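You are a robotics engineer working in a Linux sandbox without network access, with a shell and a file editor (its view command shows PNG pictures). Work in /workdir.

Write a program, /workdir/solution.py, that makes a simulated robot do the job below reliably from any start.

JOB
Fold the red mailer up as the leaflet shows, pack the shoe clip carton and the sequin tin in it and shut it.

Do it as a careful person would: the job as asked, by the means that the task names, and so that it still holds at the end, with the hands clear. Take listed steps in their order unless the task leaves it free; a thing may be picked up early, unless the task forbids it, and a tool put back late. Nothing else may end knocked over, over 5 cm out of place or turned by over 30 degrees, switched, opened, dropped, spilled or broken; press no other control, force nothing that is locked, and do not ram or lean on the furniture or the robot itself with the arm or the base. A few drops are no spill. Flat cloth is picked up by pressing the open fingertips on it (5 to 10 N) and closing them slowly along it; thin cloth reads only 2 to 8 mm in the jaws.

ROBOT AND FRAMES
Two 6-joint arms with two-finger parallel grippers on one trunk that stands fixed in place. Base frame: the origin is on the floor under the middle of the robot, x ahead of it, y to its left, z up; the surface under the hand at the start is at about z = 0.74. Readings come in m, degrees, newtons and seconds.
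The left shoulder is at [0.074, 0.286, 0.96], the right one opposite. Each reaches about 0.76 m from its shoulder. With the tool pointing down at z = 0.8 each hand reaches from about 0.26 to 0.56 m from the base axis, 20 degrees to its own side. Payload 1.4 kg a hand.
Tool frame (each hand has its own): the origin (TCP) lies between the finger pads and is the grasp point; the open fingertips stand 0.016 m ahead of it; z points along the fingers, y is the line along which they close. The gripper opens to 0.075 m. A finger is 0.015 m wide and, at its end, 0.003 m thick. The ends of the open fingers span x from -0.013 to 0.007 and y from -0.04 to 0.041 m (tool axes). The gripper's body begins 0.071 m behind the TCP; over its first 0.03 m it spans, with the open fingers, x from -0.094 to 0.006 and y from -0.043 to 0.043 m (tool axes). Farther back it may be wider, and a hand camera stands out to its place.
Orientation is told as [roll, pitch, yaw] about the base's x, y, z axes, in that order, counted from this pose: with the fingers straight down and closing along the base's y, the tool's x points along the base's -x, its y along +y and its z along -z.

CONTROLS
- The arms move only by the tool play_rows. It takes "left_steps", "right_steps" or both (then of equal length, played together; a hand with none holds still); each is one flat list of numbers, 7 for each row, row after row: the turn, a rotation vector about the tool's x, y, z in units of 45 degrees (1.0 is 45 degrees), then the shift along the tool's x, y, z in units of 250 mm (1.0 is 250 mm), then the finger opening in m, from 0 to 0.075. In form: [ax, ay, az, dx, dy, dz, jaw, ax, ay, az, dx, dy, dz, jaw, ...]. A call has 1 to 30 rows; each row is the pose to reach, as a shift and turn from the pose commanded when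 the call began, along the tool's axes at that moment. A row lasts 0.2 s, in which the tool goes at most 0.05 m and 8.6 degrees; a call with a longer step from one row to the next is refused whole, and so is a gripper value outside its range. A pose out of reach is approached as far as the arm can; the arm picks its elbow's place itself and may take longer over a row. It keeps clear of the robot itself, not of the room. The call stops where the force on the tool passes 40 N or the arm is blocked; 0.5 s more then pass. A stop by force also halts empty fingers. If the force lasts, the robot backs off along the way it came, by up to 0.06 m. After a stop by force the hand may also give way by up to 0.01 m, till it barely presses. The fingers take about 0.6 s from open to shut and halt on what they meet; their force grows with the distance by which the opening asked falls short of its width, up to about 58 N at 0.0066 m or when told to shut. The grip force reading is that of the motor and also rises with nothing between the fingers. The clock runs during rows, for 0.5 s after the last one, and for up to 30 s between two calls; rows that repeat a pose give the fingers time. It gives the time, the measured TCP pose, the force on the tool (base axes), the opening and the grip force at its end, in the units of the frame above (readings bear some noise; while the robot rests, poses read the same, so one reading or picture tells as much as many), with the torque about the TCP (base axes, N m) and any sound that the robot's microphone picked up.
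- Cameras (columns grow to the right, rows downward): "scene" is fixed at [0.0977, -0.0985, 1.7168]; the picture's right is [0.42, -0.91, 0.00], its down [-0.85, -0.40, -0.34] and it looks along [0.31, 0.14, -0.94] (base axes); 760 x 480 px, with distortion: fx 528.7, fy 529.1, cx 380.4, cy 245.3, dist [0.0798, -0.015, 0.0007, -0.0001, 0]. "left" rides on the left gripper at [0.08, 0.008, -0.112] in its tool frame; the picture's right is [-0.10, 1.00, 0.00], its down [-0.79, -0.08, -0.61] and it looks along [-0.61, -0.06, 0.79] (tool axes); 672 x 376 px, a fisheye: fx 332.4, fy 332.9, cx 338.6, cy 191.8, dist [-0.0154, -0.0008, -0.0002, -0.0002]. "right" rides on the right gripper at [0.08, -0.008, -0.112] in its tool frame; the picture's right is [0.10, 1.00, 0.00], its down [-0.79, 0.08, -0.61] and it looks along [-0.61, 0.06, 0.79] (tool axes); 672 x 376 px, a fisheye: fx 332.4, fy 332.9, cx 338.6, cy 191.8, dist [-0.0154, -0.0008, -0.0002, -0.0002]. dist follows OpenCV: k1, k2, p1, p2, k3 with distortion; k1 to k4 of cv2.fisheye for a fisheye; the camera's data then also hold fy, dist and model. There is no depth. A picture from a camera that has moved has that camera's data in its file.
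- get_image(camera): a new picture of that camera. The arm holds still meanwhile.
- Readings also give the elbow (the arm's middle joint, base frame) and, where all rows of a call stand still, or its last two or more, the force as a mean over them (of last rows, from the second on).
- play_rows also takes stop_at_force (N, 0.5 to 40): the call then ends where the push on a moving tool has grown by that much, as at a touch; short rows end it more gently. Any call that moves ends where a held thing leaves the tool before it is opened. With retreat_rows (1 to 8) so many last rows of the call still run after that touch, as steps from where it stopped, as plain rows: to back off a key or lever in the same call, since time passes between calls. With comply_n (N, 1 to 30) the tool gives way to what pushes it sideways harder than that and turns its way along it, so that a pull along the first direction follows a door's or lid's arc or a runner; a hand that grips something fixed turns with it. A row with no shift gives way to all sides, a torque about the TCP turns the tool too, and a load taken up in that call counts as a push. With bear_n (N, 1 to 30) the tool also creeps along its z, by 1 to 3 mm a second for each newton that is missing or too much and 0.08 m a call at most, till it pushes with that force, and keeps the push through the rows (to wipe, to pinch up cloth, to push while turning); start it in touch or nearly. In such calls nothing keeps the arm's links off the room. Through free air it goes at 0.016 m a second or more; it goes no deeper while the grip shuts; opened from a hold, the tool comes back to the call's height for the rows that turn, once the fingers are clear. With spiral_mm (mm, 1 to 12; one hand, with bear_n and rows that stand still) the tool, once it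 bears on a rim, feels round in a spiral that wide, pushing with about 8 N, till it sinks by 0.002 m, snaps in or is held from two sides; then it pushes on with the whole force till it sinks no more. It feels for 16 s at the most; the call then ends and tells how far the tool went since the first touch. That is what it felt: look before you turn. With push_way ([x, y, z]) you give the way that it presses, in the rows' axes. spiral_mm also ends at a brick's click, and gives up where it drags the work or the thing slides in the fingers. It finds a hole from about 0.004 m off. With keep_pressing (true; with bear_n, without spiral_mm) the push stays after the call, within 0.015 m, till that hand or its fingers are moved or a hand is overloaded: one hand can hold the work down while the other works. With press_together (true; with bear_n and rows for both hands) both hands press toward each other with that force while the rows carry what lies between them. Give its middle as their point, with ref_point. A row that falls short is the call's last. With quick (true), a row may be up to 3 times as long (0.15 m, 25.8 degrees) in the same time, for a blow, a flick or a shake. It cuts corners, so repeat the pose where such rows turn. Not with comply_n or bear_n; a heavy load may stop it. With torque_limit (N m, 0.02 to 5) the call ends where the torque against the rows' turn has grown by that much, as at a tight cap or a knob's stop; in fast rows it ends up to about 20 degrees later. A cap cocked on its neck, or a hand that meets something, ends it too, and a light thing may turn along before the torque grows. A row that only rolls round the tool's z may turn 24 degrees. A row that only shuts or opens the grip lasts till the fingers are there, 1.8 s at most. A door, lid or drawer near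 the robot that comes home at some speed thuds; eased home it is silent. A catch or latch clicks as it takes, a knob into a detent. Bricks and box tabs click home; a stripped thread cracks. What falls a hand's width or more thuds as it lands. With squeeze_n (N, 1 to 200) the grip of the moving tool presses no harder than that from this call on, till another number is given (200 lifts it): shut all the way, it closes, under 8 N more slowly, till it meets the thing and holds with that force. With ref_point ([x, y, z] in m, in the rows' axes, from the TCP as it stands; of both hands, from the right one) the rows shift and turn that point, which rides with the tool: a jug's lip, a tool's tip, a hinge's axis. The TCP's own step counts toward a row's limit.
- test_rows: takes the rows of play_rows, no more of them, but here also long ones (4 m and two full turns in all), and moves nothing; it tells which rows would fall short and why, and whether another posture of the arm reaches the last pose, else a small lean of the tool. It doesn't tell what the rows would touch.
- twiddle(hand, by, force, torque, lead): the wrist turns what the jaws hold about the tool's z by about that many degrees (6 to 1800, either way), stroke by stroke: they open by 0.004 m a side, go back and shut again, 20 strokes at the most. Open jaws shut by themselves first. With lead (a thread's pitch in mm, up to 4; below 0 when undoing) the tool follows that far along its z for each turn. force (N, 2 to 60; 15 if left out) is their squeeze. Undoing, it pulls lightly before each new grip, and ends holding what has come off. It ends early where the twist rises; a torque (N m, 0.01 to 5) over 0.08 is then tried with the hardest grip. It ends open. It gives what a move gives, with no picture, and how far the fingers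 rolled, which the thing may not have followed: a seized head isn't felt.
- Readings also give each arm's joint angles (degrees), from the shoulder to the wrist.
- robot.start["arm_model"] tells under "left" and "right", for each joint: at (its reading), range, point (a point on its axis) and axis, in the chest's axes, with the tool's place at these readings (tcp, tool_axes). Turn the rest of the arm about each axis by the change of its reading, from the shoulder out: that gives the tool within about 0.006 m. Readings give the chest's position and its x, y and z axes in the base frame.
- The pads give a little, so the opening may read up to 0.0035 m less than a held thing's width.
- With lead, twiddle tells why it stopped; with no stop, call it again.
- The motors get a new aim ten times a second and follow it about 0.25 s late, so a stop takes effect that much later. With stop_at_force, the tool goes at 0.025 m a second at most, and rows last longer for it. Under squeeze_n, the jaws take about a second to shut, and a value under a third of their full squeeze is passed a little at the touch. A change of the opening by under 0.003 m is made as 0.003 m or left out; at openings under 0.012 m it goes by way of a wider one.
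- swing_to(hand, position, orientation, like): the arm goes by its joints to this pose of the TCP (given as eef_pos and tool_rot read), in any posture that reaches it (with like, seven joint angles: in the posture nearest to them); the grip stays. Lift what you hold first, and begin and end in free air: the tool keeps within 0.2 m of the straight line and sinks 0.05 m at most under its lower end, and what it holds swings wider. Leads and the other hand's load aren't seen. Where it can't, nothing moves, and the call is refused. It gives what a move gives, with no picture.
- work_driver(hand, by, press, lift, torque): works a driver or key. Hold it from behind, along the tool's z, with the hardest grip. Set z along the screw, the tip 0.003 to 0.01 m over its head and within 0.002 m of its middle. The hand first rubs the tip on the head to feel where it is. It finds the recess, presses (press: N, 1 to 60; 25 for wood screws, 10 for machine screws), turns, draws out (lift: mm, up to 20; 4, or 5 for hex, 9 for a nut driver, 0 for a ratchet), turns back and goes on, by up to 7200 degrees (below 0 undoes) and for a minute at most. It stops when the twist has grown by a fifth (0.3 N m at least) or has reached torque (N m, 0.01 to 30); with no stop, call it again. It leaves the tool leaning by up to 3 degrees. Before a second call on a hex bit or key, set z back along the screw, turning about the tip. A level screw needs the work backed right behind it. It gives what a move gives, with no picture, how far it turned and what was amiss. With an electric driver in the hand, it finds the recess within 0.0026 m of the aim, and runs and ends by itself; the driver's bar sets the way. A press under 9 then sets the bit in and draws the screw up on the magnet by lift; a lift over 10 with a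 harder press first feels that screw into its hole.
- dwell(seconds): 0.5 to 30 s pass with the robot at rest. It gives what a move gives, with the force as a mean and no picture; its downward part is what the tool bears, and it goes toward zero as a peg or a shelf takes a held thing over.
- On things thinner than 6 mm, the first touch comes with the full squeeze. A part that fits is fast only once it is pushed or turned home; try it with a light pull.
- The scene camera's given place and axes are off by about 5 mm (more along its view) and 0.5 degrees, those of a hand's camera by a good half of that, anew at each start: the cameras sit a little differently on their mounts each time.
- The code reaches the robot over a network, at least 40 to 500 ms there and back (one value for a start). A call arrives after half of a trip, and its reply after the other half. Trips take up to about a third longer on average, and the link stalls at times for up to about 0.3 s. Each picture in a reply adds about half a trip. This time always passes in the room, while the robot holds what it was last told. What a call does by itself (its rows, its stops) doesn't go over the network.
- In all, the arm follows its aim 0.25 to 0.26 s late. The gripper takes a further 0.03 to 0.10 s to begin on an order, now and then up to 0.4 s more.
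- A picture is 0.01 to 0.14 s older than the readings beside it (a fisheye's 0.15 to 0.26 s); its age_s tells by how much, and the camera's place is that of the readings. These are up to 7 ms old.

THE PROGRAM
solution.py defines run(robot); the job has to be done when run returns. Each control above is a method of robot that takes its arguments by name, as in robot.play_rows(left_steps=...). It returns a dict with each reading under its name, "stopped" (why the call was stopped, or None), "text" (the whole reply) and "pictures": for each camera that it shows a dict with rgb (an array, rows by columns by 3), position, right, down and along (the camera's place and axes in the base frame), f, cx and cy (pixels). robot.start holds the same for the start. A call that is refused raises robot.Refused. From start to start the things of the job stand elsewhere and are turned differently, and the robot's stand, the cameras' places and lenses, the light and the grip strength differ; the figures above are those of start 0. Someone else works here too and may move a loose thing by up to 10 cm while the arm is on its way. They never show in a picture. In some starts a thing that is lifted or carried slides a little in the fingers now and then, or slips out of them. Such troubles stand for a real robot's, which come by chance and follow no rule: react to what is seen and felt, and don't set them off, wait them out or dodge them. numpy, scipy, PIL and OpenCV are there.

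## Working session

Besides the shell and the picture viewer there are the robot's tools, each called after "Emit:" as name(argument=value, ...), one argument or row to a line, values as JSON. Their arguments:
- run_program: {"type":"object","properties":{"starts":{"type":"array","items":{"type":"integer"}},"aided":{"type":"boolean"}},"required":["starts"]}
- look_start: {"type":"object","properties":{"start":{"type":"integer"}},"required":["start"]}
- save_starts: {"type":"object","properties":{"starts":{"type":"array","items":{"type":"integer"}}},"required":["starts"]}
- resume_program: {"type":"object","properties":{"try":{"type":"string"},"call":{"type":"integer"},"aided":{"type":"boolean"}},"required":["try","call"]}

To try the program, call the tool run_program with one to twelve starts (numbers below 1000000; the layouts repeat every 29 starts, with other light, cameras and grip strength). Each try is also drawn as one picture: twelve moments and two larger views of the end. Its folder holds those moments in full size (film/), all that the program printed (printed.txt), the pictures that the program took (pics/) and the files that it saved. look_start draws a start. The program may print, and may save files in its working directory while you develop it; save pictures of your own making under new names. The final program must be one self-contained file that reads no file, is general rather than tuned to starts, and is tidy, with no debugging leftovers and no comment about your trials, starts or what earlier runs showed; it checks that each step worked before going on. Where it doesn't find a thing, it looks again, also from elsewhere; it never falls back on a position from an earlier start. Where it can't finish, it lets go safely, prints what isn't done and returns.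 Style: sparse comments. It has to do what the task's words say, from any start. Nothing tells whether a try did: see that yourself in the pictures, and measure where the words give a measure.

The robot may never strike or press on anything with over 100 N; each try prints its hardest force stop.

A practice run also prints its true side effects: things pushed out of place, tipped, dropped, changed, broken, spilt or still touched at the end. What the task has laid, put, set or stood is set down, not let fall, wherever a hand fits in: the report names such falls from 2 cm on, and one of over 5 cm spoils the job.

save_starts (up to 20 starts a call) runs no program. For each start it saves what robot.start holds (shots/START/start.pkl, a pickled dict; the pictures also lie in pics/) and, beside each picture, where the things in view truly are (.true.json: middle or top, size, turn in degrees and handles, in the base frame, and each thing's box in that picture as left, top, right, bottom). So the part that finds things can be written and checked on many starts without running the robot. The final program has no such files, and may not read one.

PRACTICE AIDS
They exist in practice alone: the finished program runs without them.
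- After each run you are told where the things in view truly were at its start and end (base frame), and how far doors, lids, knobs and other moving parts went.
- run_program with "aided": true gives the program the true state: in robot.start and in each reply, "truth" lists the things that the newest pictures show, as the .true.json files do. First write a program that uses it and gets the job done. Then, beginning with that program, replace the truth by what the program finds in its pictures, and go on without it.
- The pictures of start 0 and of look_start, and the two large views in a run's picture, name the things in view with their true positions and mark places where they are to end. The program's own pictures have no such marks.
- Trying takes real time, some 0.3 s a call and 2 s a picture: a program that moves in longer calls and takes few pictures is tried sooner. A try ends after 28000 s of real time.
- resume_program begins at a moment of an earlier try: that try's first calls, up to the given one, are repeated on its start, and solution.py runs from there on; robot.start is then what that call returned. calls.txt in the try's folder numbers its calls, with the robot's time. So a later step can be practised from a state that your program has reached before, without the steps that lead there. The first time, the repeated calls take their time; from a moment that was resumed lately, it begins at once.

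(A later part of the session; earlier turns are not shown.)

```bash
cd /workdir && wc -l src/*.py && cat mk && cat w/e55.py && cat src/f_run.py && ls runs | tail -12
```

```text
  344 src/a_core.py
  444 src/b_vis.py
  299 src/c_job.py
  362 src/d_fold.py
  315 src/e_pack.py
   14 src/f_run.py
  113 src/x_dev.py
 1891 total
cat src/a_core.py src/b_vis.py src/c_job.py src/d_fold.py src/e_pack.py src/x_dev.py $1 > solution.py
shift
echo "STATES=[]" >> solution.py
while [ -n "$1" ]; do echo "STATES.append('$(base64 -w0 runs/$1/state_$2.pkl)')" >> solution.py; shift; shift; done
python -m py_compile solution.py
def run(robot):
    Dev.fix=False
    g=Dev(robot); g.play_stages()


def run(robot):
    job = Job(robot)
    stages = job.stages()
    try:
        while stages:
            stages[0][1]()
            del stages[0]
    except (Failed, robot.Refused) as failure:
        print('Stopped: %s. Not done: %s.' % (failure, '; '.join(name for name, _ in stages)))
        job.give_up()
    else:
        print('The mailer is folded, packed and shut.')
089_start7
090_start21
091_start21
092_start21
093_start12
093_start26
093_start3
093_start4
093_start5
093_start6
093_start8
093_start9
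```

```bash
cd /workdir && ./mk w/e55.py && nproc && cat src/x_dev.py
```

```text
2


import re, pickle, os, sys, time, copy
np.set_printoptions(precision=1, suppress=True, linewidth=220)
def ab(n): return ''.join(w[0] for w in n.split()) if ' ' in n else n[:2].replace('li','lid')
def ang(base=None,**k):
    a=np.zeros(16) if base is None else np.array(base,float)
    for n,v in k.items(): a[[ab(c) for c in CREASES].index(n)]=v
    return a
def ii(p): return '[%s]'%' '.join('%d'%round(x) for x in p)
TRUE={n:'red mailer '+(n+' wall' if n in('front','back') or n.endswith(('outer','inner')) else n.replace('top','wall top').replace('wing','lid wing').replace('tuck','tuck flap')) for n in CREASES}
_print=print
def print(*a,**k):
    if 'Dry' in globals() or 'samples' in globals() or globals().get('LOUD'): return _print(*a,**k)
    with open('log.txt','a') as f: _print(*a,file=f,**k)
class Spy:
    def __init__(s,robot):
        s._r=robot; s.start=robot.start; s.Refused=robot.Refused; s.truth={}; s.fresh=[]; s.n=0; s.clock=0; s.take(robot.start); s.shots=[]; s.last=np.zeros(16); s.lastp=np.zeros(4); s.text=''
    def take(s,r):
        s.clock=r.get('clock',s.clock); s.text=r['text']
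        if 'truth' in r:
            for t in r['truth']: s.truth[t['name']]=t
            s.fresh=[t['name'] for t in r['truth']]
        return r
    def __getattr__(s,k):
        def f(**a):
            s.n+=1; return s.take(getattr(s._r,k)(**a))
        return f
    def place(s):
        m=s.truth['red mailer']; return np.array([m['centre'][0]*1e3,m['centre'][1]*1e3,wrap(m['yaw']+90)])
    def item(s,n):
        for k,t in s.truth.items():
            if k.endswith(n): return np.array([t['centre'][0]*1e3,t['centre'][1]*1e3,t.get('yaw') or 0])
    def now(s): return np.array([s.truth[TRUE[n]]['now'] if TRUE[n] in s.truth else 0 for n in CREASES])
    def news(s):
        if 'red mailer' not in s.truth: return ''
        a=s.now(); k=np.abs(a-s.last)>1.5; s.last=np.where(k,a,s.last); p=np.r_[s.place(),s.truth['red mailer'].get('tilt') or 0]
        t=' '.join('%s%.0f'%(ab(n),x) for n,x,c in zip(CREASES,a,k) if c)
        if np.abs(p-s.lastp).max()>1.5: s.lastp=p; t+=' box'+ii(p)
        return t
class Dev(Job):
    fix=True; quiet=True; keep=True
    def __init__(g,robot):
        if robot.start['clock']>0: g.restore(Spy(robot))
        else: super().__init__(Spy(robot)); g.off=None
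        g.L,g.R=g.arms
    def save(g):
        rest={k:v for k,v in g.__dict__.items() if k in('spots','off')}
        pickle.dump(dict(arms=[a.__dict__ for a in g.arms],x=g.belief.x,P=g.belief.P,truth=g.robot.truth,n=g.robot.n,clock=g.robot.clock,rest=rest,locked=[a.name for a in g.locked]),open('state_%d.pkl'%g.robot.n,'wb'))
    def restore(g,spy):
        import base64; s=min((pickle.loads(base64.b64decode(t)) for t in STATES),key=lambda s:abs(s['clock']-spy.clock)+np.abs(s['arms'][0]['q']-Arm(spy.start,'left').q).sum()*99); g.robot=spy; spy.n=s['n']; spy.truth={**s['truth'],**spy.truth}; g.heard=''
        g.left,g.right=g.arms=[Arm.__new__(Arm) for _ in 'lr']; g.spots={}; g.carried=None; g.stops=0; g.off=s.get('more',{}).get('off'); g.__dict__.update(s.get('rest',{}))
        for a,d in zip(g.arms,s['arms']): a.__dict__.update(d)
        g.locked={a for a in g.arms if a.name in s.get('locked',())}
        g.belief=Belief(g.arms); g.belief.x[:]=s['x']; g.belief.P=s['P']
        if abs(s['clock']-spy.clock)>2: print('CLOCK',s['clock'],spy.clock)
    def where(g):
        f=sys._getframe(2); o=[]
        while f and f.f_code.co_name!='run':
            if f.f_code.co_name not in('go','wait','move','look','tell','see','sweep','settle','travel','shut','shoot','<listcomp>','<genexpr>','demand'): o.append(f.f_code.co_name)
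            f=f.f_back
        return o[0] if o else 'run'
    def tell(g,tag,arms=(),force=False):
        t=''; news=g.robot.news(); heard=re.sub(r'stops so far: \d+(, the hardest at \d+ N)?','',g.heard[getattr(g,'told',0) if len(g.heard)>=getattr(g,'told',0) else 0:]).strip()[:130]
        for a in arms:
            e=g.axes(a).T@(a.pose()[0]-a.aim[0]); t+=' %s%se%s'%(a.name[0],ii(g.aim(a).p),ii(e))+(' MISS%.0f'%a.miss if getattr(a,'miss',0)>1 else '')+(' w%.1f'%a.width if abs(a.width-a.jaw)>2 else '')+(' F%.0f'%F if (F:=np.linalg.norm(eval((re.findall(a.name+r'_ft_force: (.*)',g.robot.text) or ['0'])[0])))>24 else '')
            force|=F>30 or np.abs(e).max()>9 or getattr(a,'miss',0)>1
        g.save()
        if news or heard or force or not g.quiet: print('#%d %s%s | %s %s'%(g.robot.n,tag,t,news,heard))
        g.told=len(g.heard)
        if hasattr(g,'watch') and np.abs(g.robot.place()-g.watch[0]).max()>g.watch[1]: del g.watch; raise Stop('box moved')
    def move(g,paths,*a,**k):
        ok=super().move(paths,*a,**k); g.tell(g.where(),list(paths)); return ok
    def wait(g,s=.5): super().wait(s); g.tell('wait')
    def shoot(g,arm):
        v=super().shoot(arm); b=g.belief
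        g.robot.shots.append(dict(n=g.robot.n,name=arm.name if arm else 'scene',where=g.where(),x=b.x.copy(),P=b.P.copy(),arms=[(a.q,a.lead,a.width) for a in g.arms],loads=[a.load for a in g.arms],truth=copy.deepcopy(g.robot.truth),fresh=g.robot.fresh,now=g.robot.now()))
        pickle.dump(g.robot.shots,open('shots.pkl','wb')); spot=v.spot
        def told(name,*a):
            r=spot(name,*a); t=g.robot.item(name)
            print('#%d %s spot %s %s %.2f %s err%s'%(g.robot.n,g.where(),arm.name[0] if arm else 's',name,r[0],ii(r[1:]),'' if t is None else ii(np.r_[r[1:3]-t[:2],wrap(2*(r[3]-t[2]))/2*(name!='tin')]))); return r
        v.spot=told; return v
    def compare(g,tag,ok=True):
        b=g.belief
        if 'red mailer' not in g.robot.truth: g.tell(tag+ii(b.place)+ii(b.angles),force=True); return ok
        off=b.place-g.robot.place(); da=b.angles-g.robot.now(); jump=0*off if g.off is None else off-g.off
        bad=np.abs(jump*[1,1,2]).max()>7 or not ok; wrong=(np.abs(da)>np.where([n.endswith(('top','inner')) for n in CREASES],25,10))
        g.tell('%s %s off%s %s'%(tag,'' if ok else 'NOFIT',off,' '.join('%s%+.0f'%(ab(n),d) for n,d in zip(CREASES,da) if abs(d)>4))+(' WRONG' if bad or wrong.any() else ''),force=True)
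        if g.fix and g.off is not None:
            if bad: b.reset(b.PLACE,g.robot.place()+g.off,[2,2,1])
            for i in np.nonzero(wrong)[0]: b.reset([b.ANGLES.start+i],g.robot.now()[i],2)
            ok=True
        if not bad: g.off=off
        g.save(); return ok
    def see(g,arms,doubtful):
        t=time.process_time(); n=len(g.robot.shots); ok=super().see(arms,doubtful)
        for s in g.robot.shots[n:]: s['group']=n; s['doubtful']=[CREASES[g.crease(arms[0],name)] for name in doubtful]
        pickle.dump(g.robot.shots,open('shots.pkl','wb'))
        return g.compare('%s see%.2f t%.0f'%(g.where(),g.belief.share,time.process_time()-t),ok)
    def calibrate(g,*a):
        super().calibrate(*a); g.off=None; g.compare('calibrated '+str([a.errors[:6] for a in g.arms]).replace('array',''))
    def demand(g,c,t):
        if not c: print('#%d DEMAND %s:'%(g.robot.n,g.where()),t,g.robot.text[-150:] if 'short' in t else '')
        if not c and getattr(g,'strict',False): raise Stop(t)
        super().demand(c,t)
    def play_stages(g,a=0,b=9):
        try:
            for name,f in g.stages()[a:b]:
                print('== #%d t%.0f %s'%(g.robot.n,g.robot.clock,name)); f()
        except (Failed,Stop) as e: print('FAILED',e); _print('FAILED',name,e)
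        _print(g.robot.n,ii(g.robot.now()))
        print('== #%d t%.0f end'%(g.robot.n,g.robot.clock),ii(g.robot.place()) if g.robot.truth else '',ii(g.robot.now()))
class Stop(Exception): pass
```

Emit:
run_program(
  starts=[6,9,10,11,13,14,15,17],
  aided=true,
)

```text
start 6: the program ran to its end; ended at 1508 s after 737 calls; force stops 0; side effects: none; picture: runs/096_start6/film.png
truly, at the start (base frame, m): red mailer middle [0.481, -0.085, 0.741], turned -90.0 degrees; shoe clip carton middle [0.569, -0.346, 0.748], turned 46.0 degrees; red mailer inside top [0.485, -0.084, 0.743], turned -90.0 degrees; sequin tin middle [0.539, 0.191, 0.748], turned -94.0 degrees; red mailer right inner wall middle [0.482, -0.267, 0.741], turned to -0.0 degrees (shut 90.0, open 0.0); red mailer right front ear middle [0.402, -0.193, 0.741], turned to -0.0 degrees (shut 90.0, open 0.0); red mailer right wall top middle [0.482, -0.235, 0.741], turned to -0.0 degrees (shut 90.0, open 0.0)
truly, at the end (base frame, m): red mailer left wall top middle [0.383, 0.07, 0.8], turned to 90.5 degrees (shut 90.0, open 0.0); red mailer left outer wall middle [0.381, 0.073, 0.771], turned to 89.5 degrees (shut 90.0, open 0.0); red mailer right wall top middle [0.45, -0.086, 0.801], turned to 86.8 degrees (shut 90.0, open 0.0); red mailer left inner wall middle [0.384, 0.067, 0.772], turned to 88.8 degrees (shut 90.0, open 0.0); red mailer left lid wing middle [0.388, 0.06, 0.777], turned to 99.2 degrees (shut 90.0, open 0.0); red mailer right outer wall middle [0.452, -0.089, 0.771], turned to 89.5 degrees (shut 90.0, open 0.0); red mailer right inner wall middle [0.449, -0.083, 0.772], turned to 92.5 degrees (shut 90.0, open 0.0); red mailer front wall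 middle [0.369, -0.029, 0.771], turned to 89.2 degrees (shut 90.0, open 0.0); red mailer tuck flap middle [0.372, -0.027, 0.77], turned to 88.0 degrees (shut 90.0, open 0.0); red mailer back wall middle [0.463, 0.012, 0.771], turned to 91.2 degrees (shut 90.0, open 0.0); red mailer lid middle [0.417, -0.008, 0.798], turned to 91.5 degrees (shut 90.0, open 0.0)
truly, parts that move: red mailer right inner wall turns from 90 (shut) to 0 (open) degrees: -0 at the start, -0.1 to 110.4 on the way, 92.5 at the end; red mailer right front ear turns from 90 (shut) to 0 (open) degrees: -0 at the start, -23.5 to 152.2 on the way, 89.4 at the end; red mailer right wall top turns from 90 (shut) to 0 (open) degrees: -0 at the start, -2.4 to 98.1 on the way, 86.8 at the end; red mailer right outer wall turns from 90 (shut) to 0 (open) degrees: -0 at the start, -0.2 to 90.4 on the way, 89.5 at the end; red mailer front wall turns from 90 (shut) to 0 (open) degrees: 0 at the start, 0 to 144.6 on the way, 89.2 at the end; red mailer left inner wall turns from 90 (shut) to 0 (open) degrees: -0 at the start, -0 to 111.8 on the way, 88.8 at the end; red mailer left wall top turns from 90 (shut) to 0 (open) degrees: -0 at the start, -0 to 94.6 on the way, 90.5 at the end; red mailer left front ear turns from 90 (shut) to 0 (open) degrees: -0 at the start, -20 to 159.5 on the way, 89.4 at the end
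737 [89 91 92 88 89 89 90 90 89 99 89 89 90 87 92 97]

start 9: the program ran to its end; ended at 1663 s after 798 calls; force stops 1, the hardest at 40 N; side effects: none; picture: runs/096_start9/film.png
truly, at the start (base frame, m): red mailer middle [0.381, 0.036, 0.741], turned -85.0 degrees; shoe clip carton middle [0.395, -0.337, 0.748], turned -159.0 degrees; red mailer inside top [0.385, 0.037, 0.743], turned -85.0 degrees; sequin tin middle [0.462, 0.338, 0.748], turned -87.0 degrees; red mailer right front ear middle [0.311, -0.078, 0.741], turned to -0.0 degrees (shut 90.0, open 0.0); red mailer right outer wall middle [0.391, -0.081, 0.741], turned to -0.0 degrees (shut 90.0, open 0.0); red mailer right wall top middle [0.394, -0.114, 0.741], turned to -0.0 degrees (shut 90.0, open 0.0); red mailer front wall middle [0.301, 0.029, 0.741], turned to 0.0 degrees (shut 90.0, open 0.0); red mailer right inner wall middle [0.397, -0.146, 0.741], turned to -0.0 degrees (shut 90.0, open 0.0); red mailer right back ear middle [0.47, -0.064, 0.741], turned to 0.0 degrees (shut 90.0, open 0.0); red mailer left front ear middle [0.293, 0.137, 0.741], turned to -0.0 degrees (shut 90.0, open 0.0); red mailer left outer wall middle [0.371, 0.154, 0.741], turned to -0.0 degrees (shut 90.0, open 0.0); red mailer left wall top middle [0.368, 0.187, 0.741], turned to -0.0 degrees (shut 90.0, open 0.0); red mailer left inner wall middle [0.365, 0.219, 0.741], turned to -0.0 degrees (shut 90.0, open 0.0); red mailer back wall middle [0.462, 0.043, 0.741], turned to -0.0 degrees (shut 90.0, open 0.0); red mailer left back ear middle [0.451, 0.15, 0.741], turned to 0.0 degrees (shut 90.0, open 0.0)
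truly, at the end (base frame, m): red mailer left wall top middle [0.377, 0.089, 0.801], turned to 87.3 degrees (shut 90.0, open 0.0); red mailer left outer wall middle [0.375, 0.092, 0.771], turned to 89.5 degrees (shut 90.0, open 0.0); red mailer right wall top middle [0.441, -0.069, 0.8], turned to 91.1 degrees (shut 90.0, open 0.0); red mailer left inner wall middle [0.378, 0.085, 0.772], turned to 92.0 degrees (shut 90.0, open 0.0); red mailer right outer wall middle [0.443, -0.072, 0.771], turned to 89.5 degrees (shut 90.0, open 0.0); red mailer right inner wall middle [0.44, -0.065, 0.772], turned to 88.2 degrees (shut 90.0, open 0.0); red mailer front wall middle [0.361, -0.01, 0.771], turned to 89.2 degrees (shut 90.0, open 0.0); red mailer tuck flap middle [0.364, -0.009, 0.77], turned to 88.1 degrees (shut 90.0, open 0.0); red mailer lid middle [0.409, 0.01, 0.798], turned to 91.5 degrees (shut 90.0, open 0.0); red mailer back wall middle [0.456, 0.029, 0.771], turned to 91.2 degrees (shut 90.0, open 0.0); napkin middle [0.64, 0.611, 0.756], its own corners [[0.776, 0.61, 0.741], [0.677, 0.57, 0.742], [0.55, 0.672, 0.741], [0.656, 0.733, 0.741]], 31% lying open
truly, parts that move: red mailer right front ear turns from 90 (shut) to 0 (open) degrees: -0 at the start, -21.5 to 158.6 on the way, 89.4 at the end; red mailer right outer wall turns from 90 (shut) to 0 (open) degrees: -0 at the start, -0.3 to 90.4 on the way, 89.5 at the end; red mailer right wall top turns from 90 (shut) to 0 (open) degrees: -0 at the start, -2 to 98.5 on the way, 91.1 at the end; red mailer front wall turns from 90 (shut) to 0 (open) degrees: 0 at the start, 0 to 144.1 on the way, 89.2 at the end; red mailer right inner wall turns from 90 (shut) to 0 (open) degrees: -0 at the start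, -0.1 to 108 on the way, 88.2 at the end; red mailer right back ear turns from 90 (shut) to 0 (open) degrees: 0 at the start, -1.1 to 141.2 on the way, 89.4 at the end; red mailer left front ear turns from 90 (shut) to 0 (open) degrees: -0 at the start, -19 to 160.9 on the way, 89.4 at the end; red mailer left outer wall turns from 90 (shut) to 0 (open) degrees: -0 at the start, -0.2 to 92.3 on the way, 89.5 at the end
798 [89 91 92 88 89 89 90 87 92 98 89 89 90 91 88 98]

start 10: the program ran to its end; ended at 1506 s after 735 calls; force stops 0; side effects: none; picture: runs/096_start10/film.png
truly, at the start (base frame, m): red mailer middle [0.474, -0.057, 0.741], turned -112.0 degrees; shoe clip carton middle [0.477, -0.355, 0.748], turned -98.0 degrees; red mailer inside top [0.478, -0.058, 0.743], turned -112.0 degrees; sequin tin middle [0.507, 0.218, 0.748], turned -77.0 degrees; red mailer right inner wall middle [0.407, -0.227, 0.741], turned to -0.0 degrees (shut 90.0, open 0.0); red mailer right wall top middle [0.419, -0.197, 0.741], turned to -0.0 degrees (shut 90.0, open 0.0); red mailer right outer wall middle [0.431, -0.167, 0.741], turned to -0.0 degrees (shut 90.0, open 0.0); red mailer right front ear middle [0.361, -0.127, 0.741], turned to -0.0 degrees (shut 90.0, open 0.0); red mailer right back ear middle [0.509, -0.186, 0.741], turned to 0.0 degrees (shut 90.0, open 0.0); red mailer right lid wing middle [0.588, -0.208, 0.741], turned to 0.0 degrees (shut 90.0, open 0.0); red mailer front wall middle [0.399, -0.027, 0.741], turned to 0.0 degrees (shut 90.0, open 0.0); red mailer back wall middle [0.55, -0.087, 0.741], turned to -0.0 degrees (shut 90.0, open 0.0); red mailer lid middle [0.624, -0.116, 0.741], turned to -0.0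 degrees (shut 90.0, open 0.0); red mailer left front ear middle [0.44, 0.072, 0.741], turned to -0.0 degrees (shut 90.0, open 0.0); red mailer left outer wall middle [0.518, 0.053, 0.741], turned to -0.0 degrees (shut 90.0, open 0.0); red mailer tuck flap middle [0.694, -0.144, 0.741], turned to -0.0 degrees (shut 90.0, open 0.0)
truly, at the end (base frame, m): red mailer middle [0.417, -0.001, 0.741], turned -66.0 degrees; red mailer left wall top middle [0.382, 0.077, 0.8], turned to 91.8 degrees (shut 90.0, open 0.0); red mailer right wall top middle [0.452, -0.079, 0.8], turned to 92.4 degrees (shut 90.0, open 0.0); red mailer left outer wall middle [0.381, 0.08, 0.771], turned to 89.5 degrees (shut 90.0, open 0.0); red mailer left inner wall middle [0.383, 0.073, 0.772], turned to 87.5 degrees (shut 90.0, open 0.0); red mailer left lid wing middle [0.388, 0.067, 0.777], turned to 98.2 degrees (shut 90.0, open 0.0); red mailer right outer wall middle [0.453, -0.082, 0.771], turned to 89.5 degrees (shut 90.0, open 0.0); red mailer right inner wall middle [0.451, -0.075, 0.772], turned to 86.9 degrees (shut 90.0, open 0.0); red mailer right lid wing middle [0.448, -0.068, 0.777], turned to 98.8 degrees (shut 90.0, open 0.0); red mailer front wall middle [0.37, -0.022, 0.771], turned to 89.2 degrees (shut 90.0, open 0.0); red mailer tuck flap middle [0.372, -0.021, 0.77], turned to 88.1 degrees (shut 90.0, open 0.0); red mailer back wall middle [0.463, 0.02, 0.771], turned to 91.2 degrees (shut 90.0, open 0.0); red mailer lid middle [0.417, -0.001, 0.798], turned to 91.5 degrees (shut 90.0, open 0.0); napkin middle [0.691, 0.511, 0.756], its own corners [[0.827, 0.509, 0.741], [0.727, 0.469, 0.742], [0.601, 0.572, 0.741], [0.707, 0.633, 0.741]], 31% lying open
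truly, parts that move: red mailer right inner wall turns from 90 (shut) to 0 (open) degrees: -0 at the start, -0.1 to 109.4 on the way, 86.9 at the end; red mailer right wall top turns from 90 (shut) to 0 (open) degrees: -0 at the start, -0 to 98.5 on the way, 92.4 at the end; red mailer right outer wall turns from 90 (shut) to 0 (open) degrees: -0 at the start, -0.2 to 90.4 on the way, 89.5 at the end; red mailer right front ear turns from 90 (shut) to 0 (open) degrees: -0 at the start, -23.7 to 157.8 on the way, 89.4 at the end; red mailer right back ear turns from 90 (shut) to 0 (open) degrees: 0 at the start, -1.1 to 142.8 on the way, 89.4 at the end; red mailer right lid wing turns from 90 (shut) to 0 (open) degrees: 0 at the start, 0 to 172 on the way, 98.8 at the end; red mailer front wall turns from 90 (shut) to 0 (open) degrees: 0 at the start, 0 to 144.7 on the way, 89.2 at the end; red mailer back wall turns from 90 (shut) to 0 (open) degrees: -0 at the start, -0.1 to 140.5 on the way, 91.2 at the end
735 [89 91 92 88 89 89 90 92 88 98 89 89 90 92 87 99]

start 11: the program ran to its end; ended at 1486 s after 736 calls; force stops 0; side effects: none; picture: runs/096_start11/film.png
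truly, at the start (base frame, m): red mailer middle [0.476, -0.013, 0.741], turned -69.0 degrees; shoe clip carton middle [0.53, -0.3, 0.748], turned -31.0 degrees; red mailer inside top [0.479, -0.011, 0.743], turned -69.0 degrees; sequin tin middle [0.498, 0.303, 0.748], turned -63.0 degrees; red mailer left inner wall middle [0.411, 0.158, 0.741], turned to -0.0 degrees (shut 90.0, open 0.0); red mailer left wall top middle [0.422, 0.128, 0.741], turned to -0.0 degrees (shut 90.0, open 0.0)
truly, at the end (base frame, m): red mailer left wall top middle [0.379, 0.075, 0.801], turned to 90.4 degrees (shut 90.0, open 0.0); red mailer right wall top middle [0.452, -0.079, 0.8], turned to 91.5 degrees (shut 90.0, open 0.0); red mailer left outer wall middle [0.377, 0.078, 0.771], turned to 89.5 degrees (shut 90.0, open 0.0); red mailer left inner wall middle [0.38, 0.071, 0.772], turned to 88.9 degrees (shut 90.0, open 0.0); red mailer right outer wall middle [0.454, -0.082, 0.771], turned to 89.5 degrees (shut 90.0, open 0.0); red mailer right inner wall middle [0.451, -0.076, 0.772], turned to 87.8 degrees (shut 90.0, open 0.0); red mailer right lid wing middle [0.449, -0.068, 0.777], turned to 98.2 degrees (shut 90.0, open 0.0); red mailer front wall middle [0.369, -0.025, 0.771], turned to 89.2 degrees (shut 90.0, open 0.0); red mailer tuck flap middle [0.371, -0.023, 0.77], turned to 88.0 degrees (shut 90.0, open 0.0); red mailer back wall middle [0.461, 0.02, 0.771], turned to 91.2 degrees (shut 90.0, open 0.0); red mailer lid middle [0.416, -0.002, 0.798], turned to 91.5 degrees (shut 90.0, open 0.0)
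truly, parts that move: red mailer left inner wall turns from 90 (shut) to 0 (open) degrees: -0 at the start, -0.1 to 111.3 on the way, 88.9 at the end; red mailer left wall top turns from 90 (shut) to 0 (open) degrees: -0 at the start, -2.4 to 93.7 on the way, 90.4 at the end; red mailer right front ear turns from 90 (shut) to 0 (open) degrees: -0 at the start, -22.7 to 166.5 on the way, 89.4 at the end; red mailer left outer wall turns from 90 (shut) to 0 (open) degrees: -0 at the start, -0.2 to 93 on the way, 89.5 at the end; red mailer left front ear turns from 90 (shut) to 0 (open) degrees: -0 at the start, -19.7 to 157.9 on the way, 89.4 at the end; red mailer front wall turns from 90 (shut) to 0 (open) degrees: 0 at the start, 0 to 144.5 on the way, 89.2 at the end; red mailer right wall top turns from 90 (shut) to 0 (open) degrees: -0 at the start, -0 to 98.2 on the way, 91.5 at the end; red mailer right inner wall turns from 90 (shut) to 0 (open) degrees: -0 at the start, -0.1 to 109.7 on the way, 87.8 at the end
736 [89 91 92 88 89 89 90 90 89 99 89 89 90 92 88 98]

start 13: the program ran to its end; ended at 1461 s after 809 calls; force stops 1, the hardest at 40 N; side effects: none; picture: runs/096_start13/film.png
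truly, at the start (base frame, m): red mailer middle [0.474, -0.022, 0.741], turned -81.0 degrees; shoe clip carton middle [0.516, -0.354, 0.748], turned -148.0 degrees; red mailer inside top [0.478, -0.021, 0.743], turned -81.0 degrees; sequin tin middle [0.497, 0.255, 0.748], turned -104.0 degrees; red mailer left inner wall middle [0.444, 0.158, 0.741], turned to -0.0 degrees (shut 90.0, open 0.0); red mailer left wall top middle [0.45, 0.127, 0.741], turned to -0.0 degrees (shut 90.0, open 0.0)
truly, at the end (base frame, m): red mailer left wall top middle [0.377, 0.075, 0.801], turned to 86.4 degrees (shut 90.0, open 0.0); red mailer right wall top middle [0.45, -0.079, 0.8], turned to 91.7 degrees (shut 90.0, open 0.0); red mailer left outer wall middle [0.376, 0.078, 0.771], turned to 89.5 degrees (shut 90.0, open 0.0); red mailer left inner wall middle [0.379, 0.072, 0.772], turned to 92.9 degrees (shut 90.0, open 0.0); red mailer right outer wall middle [0.451, -0.082, 0.771], turned to 89.5 degrees (shut 90.0, open 0.0); red mailer right inner wall middle [0.448, -0.076, 0.772], turned to 87.6 degrees (shut 90.0, open 0.0); red mailer right lid wing middle [0.446, -0.068, 0.777], turned to 98.2 degrees (shut 90.0, open 0.0); red mailer front wall middle [0.367, -0.024, 0.771], turned to 89.2 degrees (shut 90.0, open 0.0); red mailer tuck flap middle [0.369, -0.023, 0.77], turned to 88.1 degrees (shut 90.0, open 0.0); red mailer back wall middle [0.46, 0.02, 0.771], turned to 91.2 degrees (shut 90.0, open 0.0); red mailer lid middle [0.414, -0.002, 0.798], turned to 91.5 degrees (shut 90.0, open 0.0); napkin middle [0.691, 0.511, 0.756], its own corners [[0.827, 0.509, 0.741], [0.727, 0.469, 0.742], [0.601, 0.572, 0.741], [0.707, 0.633, 0.741]], 31% lying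 open
truly, parts that move: red mailer left inner wall turns from 90 (shut) to 0 (open) degrees: -0 at the start, -0 to 111.1 on the way, 92.9 at the end; red mailer left wall top turns from 90 (shut) to 0 (open) degrees: -0 at the start, -0.1 to 89.5 on the way, 86.4 at the end; red mailer right front ear turns from 90 (shut) to 0 (open) degrees: -0 at the start, -23.5 to 161.2 on the way, 89.4 at the end; red mailer right inner wall turns from 90 (shut) to 0 (open) degrees: -0 at the start, -0.2 to 108.7 on the way, 87.6 at the end; red mailer right wall top turns from 90 (shut) to 0 (open) degrees: -0 at the start, -0.2 to 98.2 on the way, 91.7 at the end; red mailer left front ear turns from 90 (shut) to 0 (open) degrees: -0 at the start, -19.6 to 156.8 on the way, 89.4 at the end; red mailer right outer wall turns from 90 (shut) to 0 (open) degrees: -0 at the start, -0.2 to 90.4 on the way, 89.5 at the end; red mailer left outer wall turns from 90 (shut) to 0 (open) degrees: -0 at the start, -0.3 to 93.6 on the way, 89.5 at the end
809 [89 91 92 88 89 89 90 86 93 97 89 89 90 92 88 98]

start 14: the program ran to its end; ended at 1533 s after 747 calls; force stops 1, the hardest at 40 N; side effects: none; picture: runs/096_start14/film.png
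truly, at the start (base frame, m): red mailer middle [0.327, -0.02, 0.741], turned -113.0 degrees; shoe clip carton middle [0.359, -0.271, 0.748], turned -92.0 degrees; red mailer inside top [0.33, -0.022, 0.743], turned -113.0 degrees; sequin tin middle [0.401, 0.363, 0.748], turned -82.0 degrees; red mailer right back ear middle [0.357, -0.15, 0.741], turned to 0.0 degrees (shut 90.0, open 0.0); red mailer right lid wing middle [0.435, -0.174, 0.741], turned to 0.0 degrees (shut 90.0, open 0.0); red mailer right outer wall middle [0.28, -0.129, 0.741], turned to -0.0 degrees (shut 90.0, open 0.0); red mailer right wall top middle [0.267, -0.159, 0.741], turned to -0.0 degrees (shut 90.0, open 0.0); red mailer right inner wall middle [0.254, -0.188, 0.741], turned to -0.0 degrees (shut 90.0, open 0.0); red mailer back wall middle [0.401, -0.052, 0.741], turned to -0.0 degrees (shut 90.0, open 0.0); red mailer lid middle [0.474, -0.084, 0.741], turned to -0.0 degrees (shut 90.0, open 0.0); red mailer left front ear middle [0.296, 0.11, 0.741], turned to -0.0 degrees (shut 90.0, open 0.0); red mailer left outer wall middle [0.373, 0.088, 0.741], turned to -0.0 degrees (shut 90.0, open 0.0); red mailer left wall top middle [0.386, 0.118, 0.741], turned to -0.0 degrees (shut 90.0, open 0.0); red mailer right front ear middle [0.211, -0.088, 0.741], turned to -0.0 degrees (shut 90.0, open 0.0); red mailer left inner wall middle [0.399, 0.148, 0.741], turned to -0.0 degrees (shut 90.0, open 0.0)
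truly, at the end (base frame, m): red mailer middle [0.408, -0.002, 0.741], turned -65.0 degrees; red mailer left wall top middle [0.373, 0.076, 0.801], turned to 87.9 degrees (shut 90.0, open 0.0); red mailer right wall top middle [0.444, -0.079, 0.801], turned to 89.0 degrees (shut 90.0, open 0.0); red mailer left outer wall middle [0.372, 0.079, 0.771], turned to 89.5 degrees (shut 90.0, open 0.0); red mailer right outer wall middle [0.445, -0.082, 0.771], turned to 89.5 degrees (shut 90.0, open 0.0); red mailer left inner wall middle [0.374, 0.072, 0.772], turned to 91.4 degrees (shut 90.0, open 0.0); red mailer right inner wall middle [0.442, -0.076, 0.772], turned to 90.3 degrees (shut 90.0, open 0.0); red mailer front wall middle [0.361, -0.023, 0.771], turned to 89.2 degrees (shut 90.0, open 0.0); red mailer tuck flap middle [0.364, -0.022, 0.77], turned to 88.1 degrees (shut 90.0, open 0.0); red mailer lid middle [0.409, -0.001, 0.798], turned to 91.5 degrees (shut 90.0, open 0.0); red mailer back wall middle [0.455, 0.02, 0.771], turned to 91.2 degrees (shut 90.0, open 0.0); laundry tub middle [0.628, -0.549, 0.785], turned 1.0 degrees; blue t-shirt middle [0.637, -0.553, 0.775], its own corners (two of the hem, then the upper outer ends) [[0.632, -0.473, 0.745], [0.64, -0.545, 0.745], [0.539, -0.602, 0.745], [0.713, -0.496, 0.745]], the middle of its top edge [0.614, -0.637, 0.749], 20% lying open; mailer leaflet middle [0.755, 0.058, 0.873], turned -83.0 degrees
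truly, parts that move: red mailer right back ear turns from 90 (shut) to 0 (open) degrees: 0 at the start, -1.1 to 141.2 on the way, 89.4 at the end; red mailer right lid wing turns from 90 (shut) to 0 (open) degrees: 0 at the start, 0 to 172 on the way, 98.6 at the end; red mailer right outer wall turns from 90 (shut) to 0 (open) degrees: -0 at the start, -0.2 to 90.4 on the way, 89.5 at the end; red mailer right wall top turns from 90 (shut) to 0 (open) degrees: -0 at the start, -0 to 98.2 on the way, 89 at the end; red mailer right inner wall turns from 90 (shut) to 0 (open) degrees: -0 at the start, -0.1 to 108.8 on the way, 90.3 at the end; red mailer back wall turns from 90 (shut) to 0 (open) degrees: -0 at the start, -0.1 to 141.3 on the way, 91.2 at the end; red mailer lid turns from 90 (shut) to 0 (open) degrees: -0 at the start, -33.9 to 91.5 on the way, 91.5 at the end; red mailer left front ear turns from 90 (shut) to 0 (open) degrees: -0 at the start, -19.9 to 153.5 on the way, 89.4 at the end
747 [89 91 92 88 89 89 90 88 91 96 89 89 90 89 90 99]

start 15: the program ran to its end; ended at 1629 s after 789 calls; force stops 1, the hardest at 40 N; side effects: none; picture: runs/096_start15/film.png
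truly, at the start (base frame, m): red mailer middle [0.344, 0.013, 0.741], turned -61.0 degrees; shoe clip carton middle [0.451, -0.297, 0.748], turned 67.0 degrees; red mailer inside top [0.347, 0.015, 0.743], turned -61.0 degrees; sequin tin middle [0.421, 0.323, 0.748], turned -93.0 degrees; red mailer right front ear middle [0.328, -0.119, 0.741], turned to -0.0 degrees (shut 90.0, open 0.0); red mailer front wall middle [0.274, -0.026, 0.741], turned to 0.0 degrees (shut 90.0, open 0.0); red mailer right outer wall middle [0.402, -0.089, 0.741], turned to -0.0 degrees (shut 90.0, open 0.0); red mailer right wall top middle [0.418, -0.118, 0.741], turned to -0.0 degrees (shut 90.0, open 0.0); red mailer right inner wall middle [0.434, -0.146, 0.741], turned to -0.0 degrees (shut 90.0, open 0.0); red mailer right back ear middle [0.466, -0.041, 0.741], turned to 0.0 degrees (shut 90.0, open 0.0); red mailer left wall top middle [0.27, 0.145, 0.741], turned to -0.0 degrees (shut 90.0, open 0.0); red mailer left outer wall middle [0.286, 0.116, 0.741], turned to -0.0 degrees (shut 90.0, open 0.0); red mailer left inner wall middle [0.254, 0.173, 0.741], turned to -0.0 degrees (shut 90.0, open 0.0); red mailer left back ear middle [0.36, 0.146, 0.741], turned to 0.0 degrees (shut 90.0, open 0.0); red mailer left front ear middle [0.222, 0.068, 0.741], turned to -0.0 degrees (shut 90.0, open 0.0); red mailer back wall middle [0.415, 0.053, 0.741], turned to -0.0 degrees (shut 90.0, open 0.0)
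truly, at the end (base frame, m): red mailer left wall top middle [0.37, 0.08, 0.801], turned to 86.1 degrees (shut 90.0, open 0.0); red mailer right wall top middle [0.447, -0.073, 0.8], turned to 91.6 degrees (shut 90.0, open 0.0); red mailer left outer wall middle [0.368, 0.083, 0.771], turned to 89.5 degrees (shut 90.0, open 0.0); red mailer right outer wall middle [0.448, -0.076, 0.771], turned to 89.5 degrees (shut 90.0, open 0.0); red mailer left inner wall middle [0.372, 0.076, 0.772], turned to 93.2 degrees (shut 90.0, open 0.0); red mailer right inner wall middle [0.445, -0.069, 0.772], turned to 87.7 degrees (shut 90.0, open 0.0); red mailer front wall middle [0.362, -0.02, 0.771], turned to 89.2 degrees (shut 90.0, open 0.0); red mailer tuck flap middle [0.365, -0.018, 0.77], turned to 88.1 degrees (shut 90.0, open 0.0); red mailer lid middle [0.409, 0.004, 0.798], turned to 91.5 degrees (shut 90.0, open 0.0); red mailer back wall middle [0.454, 0.026, 0.771], turned to 91.2 degrees (shut 90.0, open 0.0); napkin middle [0.64, 0.611, 0.756], its own corners [[0.776, 0.61, 0.741], [0.677, 0.57, 0.742], [0.55, 0.672, 0.741], [0.656, 0.733, 0.741]], 31% lying open; laundry tub middle [0.67, -0.592, 0.785], turned 0.0 degrees
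truly, parts that move: red mailer right front ear turns from 90 (shut) to 0 (open) degrees: -0 at the start, -23 to 156.5 on the way, 89.4 at the end; red mailer front wall turns from 90 (shut) to 0 (open) degrees: 0 at the start, 0 to 144 on the way, 89.2 at the end; red mailer right outer wall turns from 90 (shut) to 0 (open) degrees: -0 at the start, -0.3 to 90.4 on the way, 89.5 at the end; red mailer right wall top turns from 90 (shut) to 0 (open) degrees: -0 at the start, -0 to 98.2 on the way, 91.6 at the end; red mailer right inner wall turns from 90 (shut) to 0 (open) degrees: -0 at the start, -0 to 108.7 on the way, 87.7 at the end; red mailer right back ear turns from 90 (shut) to 0 (open) degrees: 0 at the start, -1.1 to 142.5 on the way, 89.4 at the end; red mailer left wall top turns from 90 (shut) to 0 (open) degrees: -0 at the start, -0 to 89.1 on the way, 86.1 at the end; red mailer left outer wall turns from 90 (shut) to 0 (open) degrees: -0 at the start, -0.3 to 92.8 on the way, 89.5 at the end
789 [89 91 92 88 89 89 90 86 93 97 89 89 90 92 88 98]

start 17: the program ran to its end; ended at 1609 s after 800 calls; force stops 2, the hardest at 40 N; side effects: none; picture: runs/096_start17/film.png
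truly, at the start (base frame, m): red mailer middle [0.435, -0.045, 0.741], turned -84.0 degrees; shoe clip carton middle [0.483, -0.359, 0.748], turned 161.0 degrees; red mailer inside top [0.439, -0.045, 0.743], turned -84.0 degrees; sequin tin middle [0.458, 0.248, 0.748], turned -83.0 degrees; red mailer right front ear middle [0.366, -0.16, 0.741], turned to -0.0 degrees (shut 90.0, open 0.0); red mailer front wall middle [0.354, -0.053, 0.741], turned to 0.0 degrees (shut 90.0, open 0.0); red mailer right outer wall middle [0.446, -0.162, 0.741], turned to -0.0 degrees (shut 90.0, open 0.0); red mailer right wall top middle [0.449, -0.195, 0.741], turned to -0.0 degrees (shut 90.0, open 0.0); red mailer right inner wall middle [0.452, -0.227, 0.741], turned to -0.0 degrees (shut 90.0, open 0.0); red mailer left front ear middle [0.345, 0.054, 0.741], turned to -0.0 degrees (shut 90.0, open 0.0); red mailer right back ear middle [0.524, -0.144, 0.741], turned to 0.0 degrees (shut 90.0, open 0.0); red mailer back wall middle [0.515, -0.037, 0.741], turned to -0.0 degrees (shut 90.0, open 0.0); red mailer left outer wall middle [0.423, 0.072, 0.741], turned to -0.0 degrees (shut 90.0, open 0.0); red mailer left wall top middle [0.42, 0.105, 0.741], turned to -0.0 degrees (shut 90.0, open 0.0); red mailer left back ear middle [0.503, 0.07, 0.741], turned to 0.0 degrees (shut 90.0, open 0.0); red mailer left inner wall middle [0.417, 0.137, 0.741], turned to -0.0 degrees (shut 90.0, open 0.0)
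truly, at the end (base frame, m): red mailer middle [0.411, 0.006, 0.741], turned -63.0 degrees; red mailer left wall top middle [0.372, 0.082, 0.801], turned to 87.3 degrees (shut 90.0, open 0.0); red mailer right wall top middle [0.449, -0.07, 0.801], turned to 87.0 degrees (shut 90.0, open 0.0); red mailer left outer wall middle [0.371, 0.085, 0.771], turned to 89.5 degrees (shut 90.0, open 0.0); red mailer left inner wall middle [0.374, 0.079, 0.772], turned to 92.0 degrees (shut 90.0, open 0.0); red mailer right outer wall middle [0.451, -0.073, 0.771], turned to 89.5 degrees (shut 90.0, open 0.0); red mailer right inner wall middle [0.447, -0.067, 0.772], turned to 92.3 degrees (shut 90.0, open 0.0); red mailer front wall middle [0.364, -0.018, 0.771], turned to 89.2 degrees (shut 90.0, open 0.0); red mailer tuck flap middle [0.367, -0.016, 0.77], turned to 88.1 degrees (shut 90.0, open 0.0); red mailer back wall middle [0.456, 0.029, 0.771], turned to 91.2 degrees (shut 90.0, open 0.0); red mailer lid middle [0.411, 0.006, 0.798], turned to 91.5 degrees (shut 90.0, open 0.0); napkin middle [0.69, 0.511, 0.756], its own corners [[0.826, 0.51, 0.741], [0.727, 0.47, 0.742], [0.6, 0.572, 0.741], [0.706, 0.633, 0.741]], 31% lying open
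truly, parts that move: red mailer right front ear turns from 90 (shut) to 0 (open) degrees: -0 at the start, -23 to 155.1 on the way, 89.4 at the end; red mailer front wall turns from 90 (shut) to 0 (open) degrees: 0 at the start, 0 to 144.7 on the way, 89.2 at the end; red mailer right outer wall turns from 90 (shut) to 0 (open) degrees: -0 at the start, -0.2 to 90.4 on the way, 89.5 at the end; red mailer right wall top turns from 90 (shut) to 0 (open) degrees: -0 at the start, -3.1 to 94.2 on the way, 87 at the end; red mailer right inner wall turns from 90 (shut) to 0 (open) degrees: -0 at the start, -0.3 to 109.5 on the way, 92.3 at the end; red mailer left front ear turns from 90 (shut) to 0 (open) degrees: -0 at the start, -20 to 157.3 on the way, 89.4 at the end; red mailer right back ear turns from 90 (shut) to 0 (open) degrees: 0 at the start, -1.1 to 143.4 on the way, 89.4 at the end; red mailer back wall turns from 90 (shut) to 0 (open) degrees: -0 at the start, -0.1 to 141.1 on the way, 91.2 at the end
800 [89 91 92 88 89 89 90 87 92 98 89 89 90 87 92 98]
```

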